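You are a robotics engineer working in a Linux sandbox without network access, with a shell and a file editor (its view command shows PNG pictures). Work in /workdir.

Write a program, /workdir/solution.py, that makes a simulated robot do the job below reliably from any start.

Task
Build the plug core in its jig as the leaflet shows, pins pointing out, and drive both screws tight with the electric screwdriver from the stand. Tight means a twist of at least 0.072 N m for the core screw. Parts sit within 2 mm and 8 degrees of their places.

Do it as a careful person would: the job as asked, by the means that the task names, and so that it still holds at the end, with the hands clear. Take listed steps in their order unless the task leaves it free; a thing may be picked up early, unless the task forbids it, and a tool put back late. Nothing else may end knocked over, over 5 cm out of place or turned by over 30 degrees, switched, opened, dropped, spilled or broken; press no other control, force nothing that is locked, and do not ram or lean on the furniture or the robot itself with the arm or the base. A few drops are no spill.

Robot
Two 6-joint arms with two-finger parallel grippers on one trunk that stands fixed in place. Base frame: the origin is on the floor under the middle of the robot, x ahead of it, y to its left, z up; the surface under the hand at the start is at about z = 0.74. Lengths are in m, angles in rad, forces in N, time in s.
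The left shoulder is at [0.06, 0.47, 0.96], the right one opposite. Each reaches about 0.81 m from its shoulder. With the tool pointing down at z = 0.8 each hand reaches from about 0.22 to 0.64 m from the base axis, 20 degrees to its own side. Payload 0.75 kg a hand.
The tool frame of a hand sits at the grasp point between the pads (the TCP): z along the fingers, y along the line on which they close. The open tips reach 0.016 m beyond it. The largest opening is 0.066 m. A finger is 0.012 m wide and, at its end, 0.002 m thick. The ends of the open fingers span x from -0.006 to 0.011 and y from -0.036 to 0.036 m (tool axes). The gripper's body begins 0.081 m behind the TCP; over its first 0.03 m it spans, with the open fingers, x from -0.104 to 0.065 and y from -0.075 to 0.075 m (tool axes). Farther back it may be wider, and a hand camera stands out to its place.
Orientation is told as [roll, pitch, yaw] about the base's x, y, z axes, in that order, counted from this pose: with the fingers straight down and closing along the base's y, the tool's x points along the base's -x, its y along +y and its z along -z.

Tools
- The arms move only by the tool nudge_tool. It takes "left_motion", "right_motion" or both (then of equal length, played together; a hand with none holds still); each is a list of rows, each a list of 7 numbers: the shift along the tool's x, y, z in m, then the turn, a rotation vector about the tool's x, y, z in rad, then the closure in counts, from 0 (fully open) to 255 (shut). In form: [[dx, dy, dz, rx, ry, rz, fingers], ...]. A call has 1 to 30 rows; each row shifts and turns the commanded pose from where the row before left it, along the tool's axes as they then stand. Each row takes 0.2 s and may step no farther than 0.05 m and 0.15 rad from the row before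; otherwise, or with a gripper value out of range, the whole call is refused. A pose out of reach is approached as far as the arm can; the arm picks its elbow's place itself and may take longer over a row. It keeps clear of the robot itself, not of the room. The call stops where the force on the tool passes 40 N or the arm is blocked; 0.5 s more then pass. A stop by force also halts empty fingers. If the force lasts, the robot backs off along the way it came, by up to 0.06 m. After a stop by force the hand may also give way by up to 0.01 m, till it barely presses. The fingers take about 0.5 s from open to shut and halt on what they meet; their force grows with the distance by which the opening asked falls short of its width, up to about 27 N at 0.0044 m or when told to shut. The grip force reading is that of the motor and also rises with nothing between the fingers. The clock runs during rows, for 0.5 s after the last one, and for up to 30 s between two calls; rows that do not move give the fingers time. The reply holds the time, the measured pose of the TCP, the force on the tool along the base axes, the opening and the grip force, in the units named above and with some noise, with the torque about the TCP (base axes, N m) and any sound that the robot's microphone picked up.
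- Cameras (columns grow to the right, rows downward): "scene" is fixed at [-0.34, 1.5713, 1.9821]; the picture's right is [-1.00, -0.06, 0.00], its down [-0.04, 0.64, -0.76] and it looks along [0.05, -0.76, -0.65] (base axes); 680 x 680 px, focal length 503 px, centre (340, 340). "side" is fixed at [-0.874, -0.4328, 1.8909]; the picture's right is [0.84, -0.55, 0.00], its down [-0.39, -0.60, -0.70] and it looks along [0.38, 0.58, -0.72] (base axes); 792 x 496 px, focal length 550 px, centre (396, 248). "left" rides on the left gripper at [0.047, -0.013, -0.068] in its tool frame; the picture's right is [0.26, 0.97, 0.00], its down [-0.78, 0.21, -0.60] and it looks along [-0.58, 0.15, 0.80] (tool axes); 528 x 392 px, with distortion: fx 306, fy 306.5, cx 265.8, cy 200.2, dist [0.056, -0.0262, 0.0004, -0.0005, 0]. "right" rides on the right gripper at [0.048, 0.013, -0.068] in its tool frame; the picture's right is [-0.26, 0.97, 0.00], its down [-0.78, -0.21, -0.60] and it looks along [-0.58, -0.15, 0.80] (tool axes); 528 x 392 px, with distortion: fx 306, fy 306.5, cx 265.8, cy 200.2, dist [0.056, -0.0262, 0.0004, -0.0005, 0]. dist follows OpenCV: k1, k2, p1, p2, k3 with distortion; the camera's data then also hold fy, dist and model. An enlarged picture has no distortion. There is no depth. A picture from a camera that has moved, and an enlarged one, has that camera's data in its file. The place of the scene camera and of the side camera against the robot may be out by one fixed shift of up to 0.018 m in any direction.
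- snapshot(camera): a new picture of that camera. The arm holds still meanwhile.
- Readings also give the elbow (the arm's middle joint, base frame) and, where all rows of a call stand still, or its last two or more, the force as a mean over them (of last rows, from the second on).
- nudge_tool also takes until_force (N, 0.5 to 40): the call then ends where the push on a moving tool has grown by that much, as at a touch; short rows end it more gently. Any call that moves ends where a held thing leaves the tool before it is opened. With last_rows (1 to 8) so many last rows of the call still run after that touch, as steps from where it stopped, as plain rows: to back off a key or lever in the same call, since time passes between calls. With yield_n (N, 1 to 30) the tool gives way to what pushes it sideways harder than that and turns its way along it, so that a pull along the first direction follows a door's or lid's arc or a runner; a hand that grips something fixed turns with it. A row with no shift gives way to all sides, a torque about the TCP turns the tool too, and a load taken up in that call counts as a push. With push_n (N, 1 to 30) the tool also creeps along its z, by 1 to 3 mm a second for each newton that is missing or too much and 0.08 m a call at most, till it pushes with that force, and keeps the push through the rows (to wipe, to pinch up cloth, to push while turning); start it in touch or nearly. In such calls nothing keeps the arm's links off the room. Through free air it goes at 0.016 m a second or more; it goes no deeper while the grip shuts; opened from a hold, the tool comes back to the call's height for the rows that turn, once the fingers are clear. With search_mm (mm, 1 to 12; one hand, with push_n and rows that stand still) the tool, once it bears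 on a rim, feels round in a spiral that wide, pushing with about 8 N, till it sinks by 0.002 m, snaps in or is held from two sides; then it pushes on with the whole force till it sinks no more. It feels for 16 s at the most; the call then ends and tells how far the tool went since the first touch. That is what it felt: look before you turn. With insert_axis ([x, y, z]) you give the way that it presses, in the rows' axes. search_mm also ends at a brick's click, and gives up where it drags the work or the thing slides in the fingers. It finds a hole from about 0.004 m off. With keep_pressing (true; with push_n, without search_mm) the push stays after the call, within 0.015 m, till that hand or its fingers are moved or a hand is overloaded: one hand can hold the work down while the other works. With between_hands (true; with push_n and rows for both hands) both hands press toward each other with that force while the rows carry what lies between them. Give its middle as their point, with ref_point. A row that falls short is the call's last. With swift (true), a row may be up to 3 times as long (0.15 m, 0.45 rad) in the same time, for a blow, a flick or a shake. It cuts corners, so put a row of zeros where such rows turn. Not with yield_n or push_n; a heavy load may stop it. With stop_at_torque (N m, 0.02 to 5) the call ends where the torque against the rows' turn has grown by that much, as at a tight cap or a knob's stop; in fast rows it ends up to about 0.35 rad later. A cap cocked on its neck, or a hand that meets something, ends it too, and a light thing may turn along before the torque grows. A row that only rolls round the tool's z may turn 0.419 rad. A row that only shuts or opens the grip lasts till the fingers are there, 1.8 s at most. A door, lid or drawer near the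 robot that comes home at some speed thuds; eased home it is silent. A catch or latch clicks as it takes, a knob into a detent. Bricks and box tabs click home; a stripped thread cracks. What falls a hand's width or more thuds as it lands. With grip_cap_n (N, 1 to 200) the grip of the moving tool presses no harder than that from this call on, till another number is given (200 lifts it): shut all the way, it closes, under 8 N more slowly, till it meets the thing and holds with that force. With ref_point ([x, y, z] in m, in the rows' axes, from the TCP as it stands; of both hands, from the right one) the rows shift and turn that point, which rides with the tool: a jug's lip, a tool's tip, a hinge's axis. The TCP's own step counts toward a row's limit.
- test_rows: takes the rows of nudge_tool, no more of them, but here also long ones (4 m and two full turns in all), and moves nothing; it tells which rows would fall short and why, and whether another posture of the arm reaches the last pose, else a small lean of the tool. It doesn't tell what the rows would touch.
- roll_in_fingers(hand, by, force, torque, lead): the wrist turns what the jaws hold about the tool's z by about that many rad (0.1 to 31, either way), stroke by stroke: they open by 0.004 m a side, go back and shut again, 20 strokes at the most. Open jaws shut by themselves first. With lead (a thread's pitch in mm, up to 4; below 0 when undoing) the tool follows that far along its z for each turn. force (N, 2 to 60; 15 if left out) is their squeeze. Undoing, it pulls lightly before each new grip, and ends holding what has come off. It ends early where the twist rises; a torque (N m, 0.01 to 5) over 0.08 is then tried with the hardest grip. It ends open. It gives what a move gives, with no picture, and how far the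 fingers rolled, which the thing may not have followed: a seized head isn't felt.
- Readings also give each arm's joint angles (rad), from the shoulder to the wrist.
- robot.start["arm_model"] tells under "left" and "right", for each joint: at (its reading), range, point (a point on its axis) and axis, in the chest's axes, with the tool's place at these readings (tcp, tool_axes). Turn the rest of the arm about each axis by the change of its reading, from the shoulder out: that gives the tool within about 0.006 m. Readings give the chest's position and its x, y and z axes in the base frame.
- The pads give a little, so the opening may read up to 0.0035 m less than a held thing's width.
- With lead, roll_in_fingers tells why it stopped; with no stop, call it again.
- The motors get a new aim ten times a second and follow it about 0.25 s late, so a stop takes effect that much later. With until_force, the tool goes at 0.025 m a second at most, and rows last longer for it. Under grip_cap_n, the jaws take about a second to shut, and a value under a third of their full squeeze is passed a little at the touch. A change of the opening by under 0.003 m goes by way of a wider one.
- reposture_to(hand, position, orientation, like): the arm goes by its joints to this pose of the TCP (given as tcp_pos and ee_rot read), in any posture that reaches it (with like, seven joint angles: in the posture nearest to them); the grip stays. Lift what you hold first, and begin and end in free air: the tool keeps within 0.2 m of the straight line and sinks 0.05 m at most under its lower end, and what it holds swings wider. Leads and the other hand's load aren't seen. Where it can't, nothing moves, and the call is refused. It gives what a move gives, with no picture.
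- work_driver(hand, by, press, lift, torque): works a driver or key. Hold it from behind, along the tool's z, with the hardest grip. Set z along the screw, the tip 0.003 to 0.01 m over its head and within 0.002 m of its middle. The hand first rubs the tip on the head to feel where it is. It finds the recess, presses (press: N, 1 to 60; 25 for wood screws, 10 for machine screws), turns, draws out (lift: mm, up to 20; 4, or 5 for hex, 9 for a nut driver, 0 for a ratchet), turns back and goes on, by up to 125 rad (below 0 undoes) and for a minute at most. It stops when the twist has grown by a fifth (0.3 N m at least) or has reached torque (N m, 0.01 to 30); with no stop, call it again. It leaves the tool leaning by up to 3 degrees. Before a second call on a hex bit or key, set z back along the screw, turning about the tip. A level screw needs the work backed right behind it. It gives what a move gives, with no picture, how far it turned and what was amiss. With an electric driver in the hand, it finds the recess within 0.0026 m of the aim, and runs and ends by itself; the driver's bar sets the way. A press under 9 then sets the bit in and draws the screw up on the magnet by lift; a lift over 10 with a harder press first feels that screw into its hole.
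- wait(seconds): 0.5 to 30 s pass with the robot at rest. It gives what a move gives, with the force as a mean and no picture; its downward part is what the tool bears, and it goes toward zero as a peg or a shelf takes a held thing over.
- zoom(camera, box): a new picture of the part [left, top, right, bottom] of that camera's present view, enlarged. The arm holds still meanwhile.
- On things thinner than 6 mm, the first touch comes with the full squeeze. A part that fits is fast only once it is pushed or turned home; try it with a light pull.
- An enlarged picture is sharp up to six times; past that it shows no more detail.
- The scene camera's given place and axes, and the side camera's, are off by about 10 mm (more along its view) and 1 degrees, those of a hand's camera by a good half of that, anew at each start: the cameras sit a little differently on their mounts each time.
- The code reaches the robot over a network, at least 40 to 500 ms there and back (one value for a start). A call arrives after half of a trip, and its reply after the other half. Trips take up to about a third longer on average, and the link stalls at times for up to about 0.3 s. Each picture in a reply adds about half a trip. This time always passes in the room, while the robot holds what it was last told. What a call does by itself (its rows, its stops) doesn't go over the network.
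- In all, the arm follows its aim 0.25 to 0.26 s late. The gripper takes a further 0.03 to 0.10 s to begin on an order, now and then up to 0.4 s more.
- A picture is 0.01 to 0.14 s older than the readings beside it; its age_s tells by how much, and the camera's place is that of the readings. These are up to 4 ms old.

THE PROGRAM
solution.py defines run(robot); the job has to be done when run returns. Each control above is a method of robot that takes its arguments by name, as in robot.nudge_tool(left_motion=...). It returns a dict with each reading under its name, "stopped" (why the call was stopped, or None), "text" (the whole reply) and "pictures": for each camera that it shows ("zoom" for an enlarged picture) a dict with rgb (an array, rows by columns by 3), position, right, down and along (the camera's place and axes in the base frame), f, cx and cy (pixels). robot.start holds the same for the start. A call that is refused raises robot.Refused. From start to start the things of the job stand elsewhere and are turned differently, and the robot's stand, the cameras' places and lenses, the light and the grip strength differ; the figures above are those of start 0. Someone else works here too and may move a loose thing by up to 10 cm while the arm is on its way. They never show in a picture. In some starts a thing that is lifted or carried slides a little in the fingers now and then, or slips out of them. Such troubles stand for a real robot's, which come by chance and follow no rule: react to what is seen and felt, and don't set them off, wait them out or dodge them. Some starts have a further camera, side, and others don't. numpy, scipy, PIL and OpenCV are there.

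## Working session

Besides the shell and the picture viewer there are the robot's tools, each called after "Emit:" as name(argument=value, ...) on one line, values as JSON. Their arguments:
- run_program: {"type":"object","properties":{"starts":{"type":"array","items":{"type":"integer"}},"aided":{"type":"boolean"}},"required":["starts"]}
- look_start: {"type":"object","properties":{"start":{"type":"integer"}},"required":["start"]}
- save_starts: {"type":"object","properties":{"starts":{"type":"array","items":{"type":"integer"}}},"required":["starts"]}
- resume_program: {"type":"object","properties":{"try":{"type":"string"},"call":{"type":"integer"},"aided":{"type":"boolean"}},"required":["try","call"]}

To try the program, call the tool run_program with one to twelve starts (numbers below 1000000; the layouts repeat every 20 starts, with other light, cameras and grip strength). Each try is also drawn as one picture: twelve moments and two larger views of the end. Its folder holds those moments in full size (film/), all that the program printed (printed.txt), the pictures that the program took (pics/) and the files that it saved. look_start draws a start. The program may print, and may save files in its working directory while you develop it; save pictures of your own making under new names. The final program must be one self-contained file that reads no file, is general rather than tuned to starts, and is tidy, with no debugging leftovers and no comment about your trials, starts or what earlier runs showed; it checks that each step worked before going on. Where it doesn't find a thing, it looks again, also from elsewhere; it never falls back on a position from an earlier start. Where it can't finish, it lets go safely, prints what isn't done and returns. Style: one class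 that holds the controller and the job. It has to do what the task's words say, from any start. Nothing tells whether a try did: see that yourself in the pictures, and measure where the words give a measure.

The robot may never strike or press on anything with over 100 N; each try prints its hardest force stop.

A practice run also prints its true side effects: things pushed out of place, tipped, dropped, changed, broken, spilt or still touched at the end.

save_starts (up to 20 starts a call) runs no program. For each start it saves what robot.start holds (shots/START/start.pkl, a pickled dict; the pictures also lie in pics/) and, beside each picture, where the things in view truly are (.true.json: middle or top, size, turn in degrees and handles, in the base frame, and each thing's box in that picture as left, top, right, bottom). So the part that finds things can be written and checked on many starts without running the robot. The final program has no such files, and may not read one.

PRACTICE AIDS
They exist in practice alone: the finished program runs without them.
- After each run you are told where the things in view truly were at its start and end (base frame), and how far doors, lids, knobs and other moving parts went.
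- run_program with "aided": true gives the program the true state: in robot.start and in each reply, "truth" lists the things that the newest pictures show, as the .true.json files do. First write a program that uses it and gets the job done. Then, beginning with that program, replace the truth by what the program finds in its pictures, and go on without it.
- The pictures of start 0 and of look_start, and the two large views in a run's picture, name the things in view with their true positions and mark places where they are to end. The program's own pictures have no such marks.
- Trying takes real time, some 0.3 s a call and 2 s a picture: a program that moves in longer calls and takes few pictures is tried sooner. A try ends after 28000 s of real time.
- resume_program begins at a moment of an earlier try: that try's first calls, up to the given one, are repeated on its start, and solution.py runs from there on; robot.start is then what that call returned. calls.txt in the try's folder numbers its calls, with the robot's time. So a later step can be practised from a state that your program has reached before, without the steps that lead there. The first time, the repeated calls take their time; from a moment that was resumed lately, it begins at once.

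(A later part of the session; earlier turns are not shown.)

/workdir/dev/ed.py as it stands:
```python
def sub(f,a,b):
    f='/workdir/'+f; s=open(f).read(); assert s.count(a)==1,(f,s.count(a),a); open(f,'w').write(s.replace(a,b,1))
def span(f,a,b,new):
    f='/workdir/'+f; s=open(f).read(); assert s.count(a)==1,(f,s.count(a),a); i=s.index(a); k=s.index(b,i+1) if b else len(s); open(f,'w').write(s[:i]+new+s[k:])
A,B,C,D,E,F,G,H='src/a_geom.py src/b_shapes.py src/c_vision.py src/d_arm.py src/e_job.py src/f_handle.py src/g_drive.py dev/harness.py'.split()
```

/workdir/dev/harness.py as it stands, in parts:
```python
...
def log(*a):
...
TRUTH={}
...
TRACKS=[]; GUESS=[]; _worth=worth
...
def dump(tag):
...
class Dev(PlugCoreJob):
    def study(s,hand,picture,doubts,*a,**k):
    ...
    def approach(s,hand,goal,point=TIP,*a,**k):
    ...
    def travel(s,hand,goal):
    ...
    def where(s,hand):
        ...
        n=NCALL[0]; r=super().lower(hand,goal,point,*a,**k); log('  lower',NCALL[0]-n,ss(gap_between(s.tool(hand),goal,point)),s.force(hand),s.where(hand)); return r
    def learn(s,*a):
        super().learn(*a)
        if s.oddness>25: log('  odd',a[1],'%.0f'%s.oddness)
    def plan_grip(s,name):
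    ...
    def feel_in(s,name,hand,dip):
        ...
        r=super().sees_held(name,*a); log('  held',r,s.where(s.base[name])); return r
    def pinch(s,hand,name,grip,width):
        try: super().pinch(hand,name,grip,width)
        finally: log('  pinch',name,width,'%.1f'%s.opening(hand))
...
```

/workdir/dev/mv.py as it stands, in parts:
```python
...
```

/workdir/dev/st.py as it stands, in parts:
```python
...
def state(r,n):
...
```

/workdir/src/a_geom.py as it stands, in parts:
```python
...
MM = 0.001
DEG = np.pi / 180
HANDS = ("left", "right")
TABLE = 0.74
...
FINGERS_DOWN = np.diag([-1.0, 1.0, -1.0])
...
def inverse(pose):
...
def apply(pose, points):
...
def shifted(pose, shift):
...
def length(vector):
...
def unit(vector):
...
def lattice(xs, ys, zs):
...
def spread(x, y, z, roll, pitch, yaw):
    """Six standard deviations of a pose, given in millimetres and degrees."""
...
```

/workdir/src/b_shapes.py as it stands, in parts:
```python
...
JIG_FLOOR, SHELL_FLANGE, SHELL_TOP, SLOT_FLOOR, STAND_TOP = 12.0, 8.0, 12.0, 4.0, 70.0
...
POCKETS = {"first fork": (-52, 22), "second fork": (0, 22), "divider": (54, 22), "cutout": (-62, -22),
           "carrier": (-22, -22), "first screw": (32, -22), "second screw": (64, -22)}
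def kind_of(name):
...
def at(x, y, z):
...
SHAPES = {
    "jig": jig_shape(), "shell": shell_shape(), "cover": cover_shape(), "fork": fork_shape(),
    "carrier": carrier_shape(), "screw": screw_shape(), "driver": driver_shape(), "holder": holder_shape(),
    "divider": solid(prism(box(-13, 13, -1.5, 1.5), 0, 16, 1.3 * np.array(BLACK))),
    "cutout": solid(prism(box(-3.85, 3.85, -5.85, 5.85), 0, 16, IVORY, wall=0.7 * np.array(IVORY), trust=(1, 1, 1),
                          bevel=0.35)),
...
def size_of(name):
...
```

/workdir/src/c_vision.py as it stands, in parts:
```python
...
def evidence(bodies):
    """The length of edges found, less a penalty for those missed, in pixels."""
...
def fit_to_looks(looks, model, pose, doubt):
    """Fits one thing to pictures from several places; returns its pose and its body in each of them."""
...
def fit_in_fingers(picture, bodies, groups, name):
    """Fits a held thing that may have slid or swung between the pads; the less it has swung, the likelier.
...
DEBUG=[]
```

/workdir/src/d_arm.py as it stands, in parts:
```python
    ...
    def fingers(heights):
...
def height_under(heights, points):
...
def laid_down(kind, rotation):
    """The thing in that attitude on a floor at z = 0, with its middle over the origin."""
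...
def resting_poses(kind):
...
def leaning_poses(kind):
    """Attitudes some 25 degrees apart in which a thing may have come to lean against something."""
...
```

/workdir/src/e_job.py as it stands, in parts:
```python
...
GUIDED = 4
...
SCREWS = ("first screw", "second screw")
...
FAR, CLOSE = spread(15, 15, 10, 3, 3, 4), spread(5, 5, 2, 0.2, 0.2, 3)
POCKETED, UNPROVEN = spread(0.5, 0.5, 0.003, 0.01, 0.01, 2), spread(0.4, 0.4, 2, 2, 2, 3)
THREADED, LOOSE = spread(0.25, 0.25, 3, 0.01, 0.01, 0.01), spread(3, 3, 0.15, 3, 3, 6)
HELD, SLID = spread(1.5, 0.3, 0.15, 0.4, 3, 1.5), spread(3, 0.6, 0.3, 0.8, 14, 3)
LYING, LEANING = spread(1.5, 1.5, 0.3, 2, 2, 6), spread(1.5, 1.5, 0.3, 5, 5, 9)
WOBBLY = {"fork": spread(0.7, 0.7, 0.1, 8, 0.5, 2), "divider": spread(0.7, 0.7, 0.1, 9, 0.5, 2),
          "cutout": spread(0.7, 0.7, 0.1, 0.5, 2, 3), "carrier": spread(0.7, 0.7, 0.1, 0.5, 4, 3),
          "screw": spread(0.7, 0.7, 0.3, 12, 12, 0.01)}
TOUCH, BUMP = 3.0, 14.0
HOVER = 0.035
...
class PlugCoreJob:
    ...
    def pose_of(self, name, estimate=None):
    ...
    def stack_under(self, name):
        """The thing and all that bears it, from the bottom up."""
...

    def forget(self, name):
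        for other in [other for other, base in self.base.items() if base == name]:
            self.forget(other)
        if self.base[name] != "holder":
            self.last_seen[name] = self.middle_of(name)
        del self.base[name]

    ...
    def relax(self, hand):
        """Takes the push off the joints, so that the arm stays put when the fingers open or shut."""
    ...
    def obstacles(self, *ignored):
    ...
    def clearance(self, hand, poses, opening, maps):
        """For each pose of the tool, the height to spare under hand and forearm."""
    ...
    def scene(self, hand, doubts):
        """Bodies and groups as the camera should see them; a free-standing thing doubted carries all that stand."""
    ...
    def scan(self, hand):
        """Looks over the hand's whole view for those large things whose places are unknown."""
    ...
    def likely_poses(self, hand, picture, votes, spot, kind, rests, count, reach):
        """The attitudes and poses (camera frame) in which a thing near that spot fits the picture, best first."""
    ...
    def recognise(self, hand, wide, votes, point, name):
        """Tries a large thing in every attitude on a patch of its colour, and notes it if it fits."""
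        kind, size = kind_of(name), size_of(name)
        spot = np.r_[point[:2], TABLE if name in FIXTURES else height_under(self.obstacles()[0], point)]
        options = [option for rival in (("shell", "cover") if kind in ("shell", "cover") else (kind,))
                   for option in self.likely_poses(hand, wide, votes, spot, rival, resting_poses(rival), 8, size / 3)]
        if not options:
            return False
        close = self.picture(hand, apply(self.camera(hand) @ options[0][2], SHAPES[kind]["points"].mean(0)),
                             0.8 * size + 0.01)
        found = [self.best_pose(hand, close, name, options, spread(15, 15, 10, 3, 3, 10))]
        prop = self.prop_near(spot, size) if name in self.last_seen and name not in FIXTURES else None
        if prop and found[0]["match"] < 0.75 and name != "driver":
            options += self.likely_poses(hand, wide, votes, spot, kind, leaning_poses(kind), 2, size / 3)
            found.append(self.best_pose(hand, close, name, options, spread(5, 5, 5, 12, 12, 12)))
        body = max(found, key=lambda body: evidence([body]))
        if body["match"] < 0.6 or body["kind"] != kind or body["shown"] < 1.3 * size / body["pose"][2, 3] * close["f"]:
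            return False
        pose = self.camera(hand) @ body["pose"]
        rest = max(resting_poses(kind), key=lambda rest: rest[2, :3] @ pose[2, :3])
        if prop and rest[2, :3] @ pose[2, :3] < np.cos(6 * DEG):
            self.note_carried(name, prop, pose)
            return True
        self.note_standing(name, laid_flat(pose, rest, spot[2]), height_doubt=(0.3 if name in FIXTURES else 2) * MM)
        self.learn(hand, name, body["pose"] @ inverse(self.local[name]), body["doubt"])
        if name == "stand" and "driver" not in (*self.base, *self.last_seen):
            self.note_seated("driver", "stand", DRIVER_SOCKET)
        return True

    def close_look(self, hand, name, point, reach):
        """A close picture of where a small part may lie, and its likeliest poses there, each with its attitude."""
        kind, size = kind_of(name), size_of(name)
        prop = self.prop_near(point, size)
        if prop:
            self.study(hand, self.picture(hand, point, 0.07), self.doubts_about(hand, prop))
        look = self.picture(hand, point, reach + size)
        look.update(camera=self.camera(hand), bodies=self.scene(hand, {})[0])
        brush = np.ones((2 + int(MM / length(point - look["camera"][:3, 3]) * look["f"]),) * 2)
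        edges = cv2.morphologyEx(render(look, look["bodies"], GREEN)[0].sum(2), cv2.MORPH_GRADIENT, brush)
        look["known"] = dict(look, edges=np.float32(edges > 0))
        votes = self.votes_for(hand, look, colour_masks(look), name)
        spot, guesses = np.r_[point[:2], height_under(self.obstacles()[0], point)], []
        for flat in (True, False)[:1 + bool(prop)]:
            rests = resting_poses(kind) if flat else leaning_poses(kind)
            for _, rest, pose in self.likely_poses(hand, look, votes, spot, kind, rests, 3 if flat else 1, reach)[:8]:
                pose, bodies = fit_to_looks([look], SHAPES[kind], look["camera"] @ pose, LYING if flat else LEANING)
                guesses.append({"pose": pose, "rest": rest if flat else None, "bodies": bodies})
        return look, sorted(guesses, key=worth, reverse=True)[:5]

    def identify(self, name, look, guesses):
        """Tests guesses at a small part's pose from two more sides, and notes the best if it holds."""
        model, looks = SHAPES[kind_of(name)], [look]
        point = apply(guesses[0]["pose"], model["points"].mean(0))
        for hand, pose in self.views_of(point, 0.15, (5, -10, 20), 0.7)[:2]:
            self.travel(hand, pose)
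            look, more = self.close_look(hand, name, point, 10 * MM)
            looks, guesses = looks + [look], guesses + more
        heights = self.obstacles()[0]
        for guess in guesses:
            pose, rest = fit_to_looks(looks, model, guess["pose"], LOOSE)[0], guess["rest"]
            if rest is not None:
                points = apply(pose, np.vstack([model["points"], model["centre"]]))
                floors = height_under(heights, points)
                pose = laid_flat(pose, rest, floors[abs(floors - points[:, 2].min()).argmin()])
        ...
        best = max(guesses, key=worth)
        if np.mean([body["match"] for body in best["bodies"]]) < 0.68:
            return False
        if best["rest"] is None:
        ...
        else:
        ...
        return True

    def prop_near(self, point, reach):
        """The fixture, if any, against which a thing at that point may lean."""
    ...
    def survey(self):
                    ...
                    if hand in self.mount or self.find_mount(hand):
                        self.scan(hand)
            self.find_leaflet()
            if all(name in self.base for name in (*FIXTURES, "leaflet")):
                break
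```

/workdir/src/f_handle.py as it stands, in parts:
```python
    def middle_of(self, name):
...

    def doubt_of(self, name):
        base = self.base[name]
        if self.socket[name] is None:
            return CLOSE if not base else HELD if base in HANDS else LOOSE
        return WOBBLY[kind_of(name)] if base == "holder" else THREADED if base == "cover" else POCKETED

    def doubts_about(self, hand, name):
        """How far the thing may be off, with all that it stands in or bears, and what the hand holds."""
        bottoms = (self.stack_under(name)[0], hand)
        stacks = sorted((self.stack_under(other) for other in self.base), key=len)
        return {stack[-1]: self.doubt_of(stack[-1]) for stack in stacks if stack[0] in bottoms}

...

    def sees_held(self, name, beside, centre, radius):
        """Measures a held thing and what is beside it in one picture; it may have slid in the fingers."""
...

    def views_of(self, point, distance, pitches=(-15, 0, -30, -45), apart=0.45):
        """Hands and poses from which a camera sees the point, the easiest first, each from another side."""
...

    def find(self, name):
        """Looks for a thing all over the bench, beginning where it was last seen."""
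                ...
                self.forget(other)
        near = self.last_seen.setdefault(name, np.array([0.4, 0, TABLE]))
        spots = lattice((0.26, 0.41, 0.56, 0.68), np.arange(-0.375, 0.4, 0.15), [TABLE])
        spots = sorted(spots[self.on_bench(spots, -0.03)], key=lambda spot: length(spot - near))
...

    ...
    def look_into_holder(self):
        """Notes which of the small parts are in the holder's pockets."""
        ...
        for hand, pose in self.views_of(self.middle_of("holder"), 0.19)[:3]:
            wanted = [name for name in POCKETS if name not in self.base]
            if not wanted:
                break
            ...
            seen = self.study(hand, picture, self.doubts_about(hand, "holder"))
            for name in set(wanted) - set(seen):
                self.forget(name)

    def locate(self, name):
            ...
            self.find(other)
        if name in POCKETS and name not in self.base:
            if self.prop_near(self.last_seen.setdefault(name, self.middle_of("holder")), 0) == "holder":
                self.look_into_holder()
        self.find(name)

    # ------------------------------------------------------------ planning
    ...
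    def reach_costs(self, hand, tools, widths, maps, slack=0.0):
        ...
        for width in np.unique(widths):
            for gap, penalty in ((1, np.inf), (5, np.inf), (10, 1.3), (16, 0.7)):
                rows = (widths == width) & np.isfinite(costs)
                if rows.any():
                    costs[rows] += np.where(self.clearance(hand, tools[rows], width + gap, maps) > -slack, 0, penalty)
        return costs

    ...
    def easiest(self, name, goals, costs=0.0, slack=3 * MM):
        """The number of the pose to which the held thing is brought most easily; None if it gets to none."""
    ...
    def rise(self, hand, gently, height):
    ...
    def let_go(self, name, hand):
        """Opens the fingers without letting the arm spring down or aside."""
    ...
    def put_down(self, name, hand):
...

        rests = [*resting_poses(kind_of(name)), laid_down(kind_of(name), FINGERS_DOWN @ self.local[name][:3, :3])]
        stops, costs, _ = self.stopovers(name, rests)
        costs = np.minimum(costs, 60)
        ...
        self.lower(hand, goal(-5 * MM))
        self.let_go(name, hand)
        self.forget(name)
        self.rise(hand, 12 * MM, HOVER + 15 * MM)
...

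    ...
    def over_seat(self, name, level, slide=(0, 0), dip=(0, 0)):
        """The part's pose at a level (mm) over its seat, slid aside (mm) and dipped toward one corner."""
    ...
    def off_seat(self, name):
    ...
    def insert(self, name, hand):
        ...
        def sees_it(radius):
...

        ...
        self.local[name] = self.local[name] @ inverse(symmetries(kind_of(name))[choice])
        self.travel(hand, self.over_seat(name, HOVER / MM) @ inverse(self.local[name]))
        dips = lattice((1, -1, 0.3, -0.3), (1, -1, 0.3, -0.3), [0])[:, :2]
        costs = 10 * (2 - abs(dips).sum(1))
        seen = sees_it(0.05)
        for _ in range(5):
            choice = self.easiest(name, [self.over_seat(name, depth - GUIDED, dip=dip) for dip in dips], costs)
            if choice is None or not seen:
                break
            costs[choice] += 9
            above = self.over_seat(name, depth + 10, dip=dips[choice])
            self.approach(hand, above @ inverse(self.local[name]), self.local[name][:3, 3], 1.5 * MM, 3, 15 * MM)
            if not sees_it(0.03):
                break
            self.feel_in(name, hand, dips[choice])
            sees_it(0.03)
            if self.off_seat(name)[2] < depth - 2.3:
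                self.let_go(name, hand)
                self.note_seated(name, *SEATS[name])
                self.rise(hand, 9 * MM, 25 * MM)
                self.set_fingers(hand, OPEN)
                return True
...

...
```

```bash
cd /workdir/dev && cp -r ../src ../src_032 && python - <<'E'
from ed import *
sub(E,'''HELD, SLID = spread(1.5, 0.3, 0.15, 0.4, 3, 1.5), spread(3, 0.6, 0.3, 0.8, 14, 3)
''','''HELD, HELD_DRIVER, MEASURED = spread(1.5, 0.3, 0.15, 0.4, 3, 1.5), spread(3, 0.3, 3, 0.3, 3, 0.5), np.full(6, 1e-6)
''')
span(E,'WOBBLY = {','TOUCH, BUMP','''POCKETED, TOTTERING = spread(0.7, 0.7, 0.1, 0.5, 0.5, 2.5), spread(0.7, 0.7, 0.3, 12, 12, 0.01)
''')
sub(E,'POCKETED, UNPROVEN =','SEATED, UNPROVEN =')
span(E,'    def forget(self, name):','    def learn(','''    def forget(self, name):
        self.last_seen[name] = self.middle_of(name)
        for other in [other for other in self.base if name in self.stack_under(other)]:
            del self.base[other]

''')
sub(E,'''        spot, guesses = np.r_[point[:2], height_under(self.obstacles()[0], point)], []
        for flat in (True, False)[:1 + bool(prop)]:
            rests = resting_poses(kind) if flat else leaning_poses(kind)
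            for _, rest, pose in self.likely_poses(hand, look, votes, spot, kind, rests, 3 if flat else 1, reach)[:8]:
                pose, bodies = fit_to_looks([look], SHAPES[kind], look["camera"] @ pose, LYING if flat else LEANING)
                guesses.append({"pose": pose, "rest": rest if flat else None, "bodies": bodies})
''','''        spot, options, guesses = np.r_[point[:2], height_under(self.obstacles()[0], point)], [], []
        for flat in (True, False)[:1 + bool(prop)]:
            rests = resting_poses(kind) if flat else leaning_poses(kind)
            for _, rest, pose in self.likely_poses(hand, look, votes, spot, kind, rests, 3 if flat else 1, reach)[:8]:
                options.append((rest if flat else None, look["camera"] @ pose))
        if prop == "holder":
            pockets = [self.pose_of(prop) @ at(*POCKETS[other], SLOT_FLOOR) for other in POCKETS if kind in other]
            options += [(None, pose) for pose in pockets if length(pose[:3, 3] - point) < reach + size / 2]
        for rest, pose in options:
            pose, bodies = fit_to_looks([look], SHAPES[kind], pose, LEANING if rest is None else LYING)
            guesses.append({"pose": pose, "rest": rest, "bodies": bodies})
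''')
sub(E,'''        for hand, pose in self.views_of(point, 0.15, (5, -10, 20), 0.7)[:2]:
''','''        views = self.views_of(point, 0.15, (5, -10, 20), 0.7) + self.views_of(point, 0.24, (5, -10, 20, -30), 0.5)
        for hand, pose in views[:2]:
''')
sub(E,'''        if np.mean([body["match"] for body in best["bodies"]]) < 0.68:
''','''        if not views or evidence(best["bodies"]) < 130 or np.mean([body["match"] for body in best["bodies"]]) < 0.68:
''')
span(F,'    def doubt_of(self, name):','    def doubts_about','''    def doubt_of(self, name):
        base = self.base[name]
        if base in HANDS:
            return MEASURED if name in POCKETS else HELD_DRIVER if name == "driver" else HELD
        if self.socket[name] is None:
            return LOOSE if base else CLOSE
        if base == "holder":
            return TOTTERING if name in SCREWS else POCKETED
        return THREADED if name in SCREWS else SEATED

''')
span(F,'    def sees_held(self','    def views_of','''    def sees_hold(self, name, picture):
        """Finds anew how a thing sits in the fingers."""
        hand = self.base[name]
        body = fit_in_fingers(picture, *self.scene(hand, {name: HELD_DRIVER if name == "driver" else HELD}), name)
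        seen = body["shown"] > 60 and body["match"] > 0.55
        if seen:
            self.local[name] = self.mount[hand] @ body["pose"]
        return seen

    def measure_hold(self, name, near):
        """Carries a part to near that pose, but with bare table behind it, and sees how it sits in the fingers."""
        hand, middle = self.base[name], apply(near, SHAPES[kind_of(name)]["points"].mean(0))
        camera = near @ inverse(self.local[name]) @ self.mount[hand]
        shifts = lattice(range(-160, 161, 20), range(-160, 161, 20), (5, 35)) * MM
        sight = middle + np.outer(np.arange(0, 0.2, 0.005), unit(middle - camera[:3, 3])) + shifts[:, None]
        heights = height_under(self.obstacles()[-1], sight)
        clutter = np.sum((heights > TABLE + MM) & (sight[..., 2] > TABLE - 0.015) & (sight[..., 2] < heights + 0.02), 1)
        poses = [shifted(near, shift) for shift in shifts]
        choice = self.easiest(name, poses, 3 * clutter + 20 * length(shifts), 0)
        self.travel(hand, (near if choice is None else poses[choice]) @ inverse(self.local[name]))
        return self.sees_hold(name, self.picture(hand, self.middle_of(name), 0.012 + size_of(name) / 2))

    def sees_held(self, name, beside, centre, radius):
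        """Measures in one picture a held thing and what is beside it; small parts are taken as last measured."""
        hand = self.base[name]
        for width in (radius, radius + 0.03):
            picture, hold = self.picture(hand, centre, width), self.local[name]
            seen = self.study(hand, picture, self.doubts_about(hand, beside))
            if seen and (name in POCKETS or seen.get(name, 0) > (0.9 if name == "driver" else 0.65)):
                return True
            self.local[name] = hold
            if seen and self.sees_hold(name, picture):
                return True
        return False

''')
sub(F,'''            wanted = [name for name in POCKETS if name not in self.base]
''','''            wanted = [name for name in POCKETS if name not in (*self.base, *self.last_seen)]
''')
sub(F,'''            for name in set(wanted) - set(seen):
                self.forget(name)
''','''            for name in set(wanted) - set(seen):
                del self.base[name]
''')
sub(F,'''        if name in POCKETS and name not in self.base:
            if self.prop_near(self.last_seen.setdefault(name, self.middle_of("holder")), 0) == "holder":
                self.look_into_holder()
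        self.find(name)
''','''        if name in POCKETS and name not in (*self.base, *self.last_seen):
            self.look_into_holder()
        self.find(name)
''')
sub(F,'''        near = self.last_seen.setdefault(name, np.array([0.4, 0, TABLE]))
''','''        near = self.last_seen.setdefault(name, self.middle_of("holder") if name in POCKETS else np.r_[0.4, 0, TABLE])
''')
sub(F,'''            for gap, penalty in ((1, np.inf), (5, np.inf), (10, 1.3), (16, 0.7)):
                rows = (widths == width) & np.isfinite(costs)
                if rows.any():
                    costs[rows] += np.where(self.clearance(hand, tools[rows], width + gap, maps) > -slack, 0, penalty)
''','''            for gap, heights, penalty in ((1, maps, np.inf), (5, maps, np.inf), (5, maps[:2] + maps[3:], 2),
                                          (10, maps, 1.3), (16, maps, 0.7)):
                rows = (widths == width) & np.isfinite(costs)
                if rows.any():
                    spare = self.clearance(hand, tools[rows], width + gap, heights)
                    costs[rows] += np.where(spare > -slack, 0, penalty)
''')
sub(F,'''        rests = [*resting_poses(kind_of(name)), laid_down(kind_of(name), FINGERS_DOWN @ self.local[name][:3, :3])]
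''','''        self.measure_hold(name, self.pose_of(name))
        rests = [*resting_poses(kind_of(name)), laid_down(kind_of(name), FINGERS_DOWN @ self.local[name][:3, :3])]
''')
sub(F,'''                self.scan(hand)
                self.sees_held(name, name, self.middle_of(name), 0.035)
''','''                self.scan(hand)
''')
span(F,'''        self.travel(hand, self.over_seat(name, HOVER / MM) @ inverse(self.local[name]))
        dips =''','''                self.let_go(name, hand)
                self.note_seated''','''        dips = lattice((1, -1, 0.3, -0.3), (1, -1, 0.3, -0.3), [0])[:, :2]
        costs = 10 * (2 - abs(dips).sum(1))
        for _ in range(5):
            if name in POCKETS and not self.measure_hold(name, self.over_seat(name, HOVER / MM)):
                break
            choice = self.easiest(name, [self.over_seat(name, depth - GUIDED, dip=dip) for dip in dips], costs)
            if choice is None:
                break
            costs[choice] += 9
            self.travel(hand, self.over_seat(name, HOVER / MM) @ inverse(self.local[name]))
            if not sees_it(0.05):
                break
            above = self.over_seat(name, depth + 10, dip=dips[choice])
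            self.approach(hand, above @ inverse(self.local[name]), self.local[name][:3, 3], 1.5 * MM, 3, 15 * MM)
            if not sees_it(0.03):
                break
            self.feel_in(name, hand, dips[choice])
            if self.off_seat(name)[2] < depth - (3 if name in POCKETS else 1.5):
''')
sub(F,'''                return True
            self.relax(hand)
        return False
''','''                return True
            self.rise(hand, 6 * MM, 25 * MM)
        return False
''')
E
cd .. && ./mk full && cd dev && python - <<'E'
from st import *
j=state('32_28',56); h,g,w,sk=j.plan_grip('shell'); T=j.pose_of('shell')@g; print(h,w,np.round(g[:3,:],3))
j2=state('32_28',100); print(j2.base)
E
sed -n 93,106p ../runs/032_start28/log.txt | cut -c1-200
```

```text
left 50 [[-0.94  0.34 -0.    0.  ]
 [ 0.34  0.94 -0.   -0.  ]
 [ 0.    0.   -1.    0.02]]
{'holder': None, 'stand': None, 'driver': 'stand', 'jig': None, 'tray': None, 'cover': None, 'leaflet': None, 'first fork': 'holder', 'second fork': 'holder', 'divider': 'holder', 'carrier': 'holder', 'first screw': 'holder', 'second screw': 'holder', 'cutout': None}
[56] PLAN shell left lean -6 (np.int64(50), 0) at (318.0 259.5 740.7 | 0.0 0.0 -25.3) None 0.1s
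[61]  travel l [-0.71  0.47  2.01  0.11  0.65 -1.31] (0.4 -2.2 1.4 | -0.3 0.0 0.4)
[62]   study l shell 0.98/2015 (1.6 -3.2 3.5 | 0.2 -0.1 -0.2)
[66]   approach 4 (0.4 -0.2 -0.4 | 0.1 0.0 0.1)
[67]   study l shell 0.97/3200 (0.1 -0.1 0.1 | 0.2 0.1 0.1)
[68]   approach 1 (-0.5 0.3 -0.7 | 0.1 0.1 -0.1)
[74]   lower 5 (-0.2 -0.0 -0.4 | 0.2 -0.3 -0.0) [-0.6 -0.8  1.6] 
[76]   pinch shell 50 48.6
[79]   approach 3 (-0.5 0.3 0.0 | -0.0 0.1 -0.2)
[80]   approach 1 (-0.1 0.4 1.3 | 0.2 0.1 0.2)
[80] PUT DOWN shell
[81]  travel l [-1.11  0.97  1.05  0.05  1.13 -1.56] (0.8 0.5 -1.4 | 0.3 0.2 -0.2)
[82]   study l jig 1.00/655 (-0.3 1.1 -1.1 | -0.5 0.2 -0.2)
[83]   study l shell 0.91/3053 (-0.6 -0.0 0.4 | -1.2 0.4 -1.6)
```

```bash
cd /workdir/dev && python - <<'E'
from ed import *
sub(F,'range(-160, 161, 20), (5, 35))','range(-160, 161, 20), (10, 40))')
sub(H,'''    def pinch(s,hand''','''    def sees_hold(s,name,picture):
        hand=s.base[name]; B,G=s.scene(hand,{name:HELD}); DEBUG.clear(); tl=lambda: np.arccos(np.clip(s.pose_of(name)[2,2],-1,1))/DEG; t0=tl()
        r=super().sees_hold(name,picture); TRACKS.clear(); TRACKS.append((picture,B,G,s.scene(hand,{name:HELD}))); dump('hold'); U=[]
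        for d in sorted(DEBUG,key=lambda d:-d[1]):
            if all(abs(d[2][4]-u[2][4])>.04 or abs(d[2][0]-u[2][0])>.001 for u in U): U.append(d)
        q=min([q for q in TRUTH.get('all',[]) if q['name'].endswith(kind_of(name))],key=lambda q:length(np.array(q['centre'])-s.middle_of(name)),default={})
        log('  HOLD',name,r,*['%.0f %+.1f/%+.0f m%.2f;'%(d[1],d[2][0]*1e3,d[2][4]/DEG,d[3]) for d in DEBUG[:1]+U[:3]],'tilt %.0f>%.0f true %s'%(t0,tl(),q.get('tilt',0 if q else None))); return r
    def pinch(s,hand''')
E
cd .. && ./mk full
```

```text
(no output)
```

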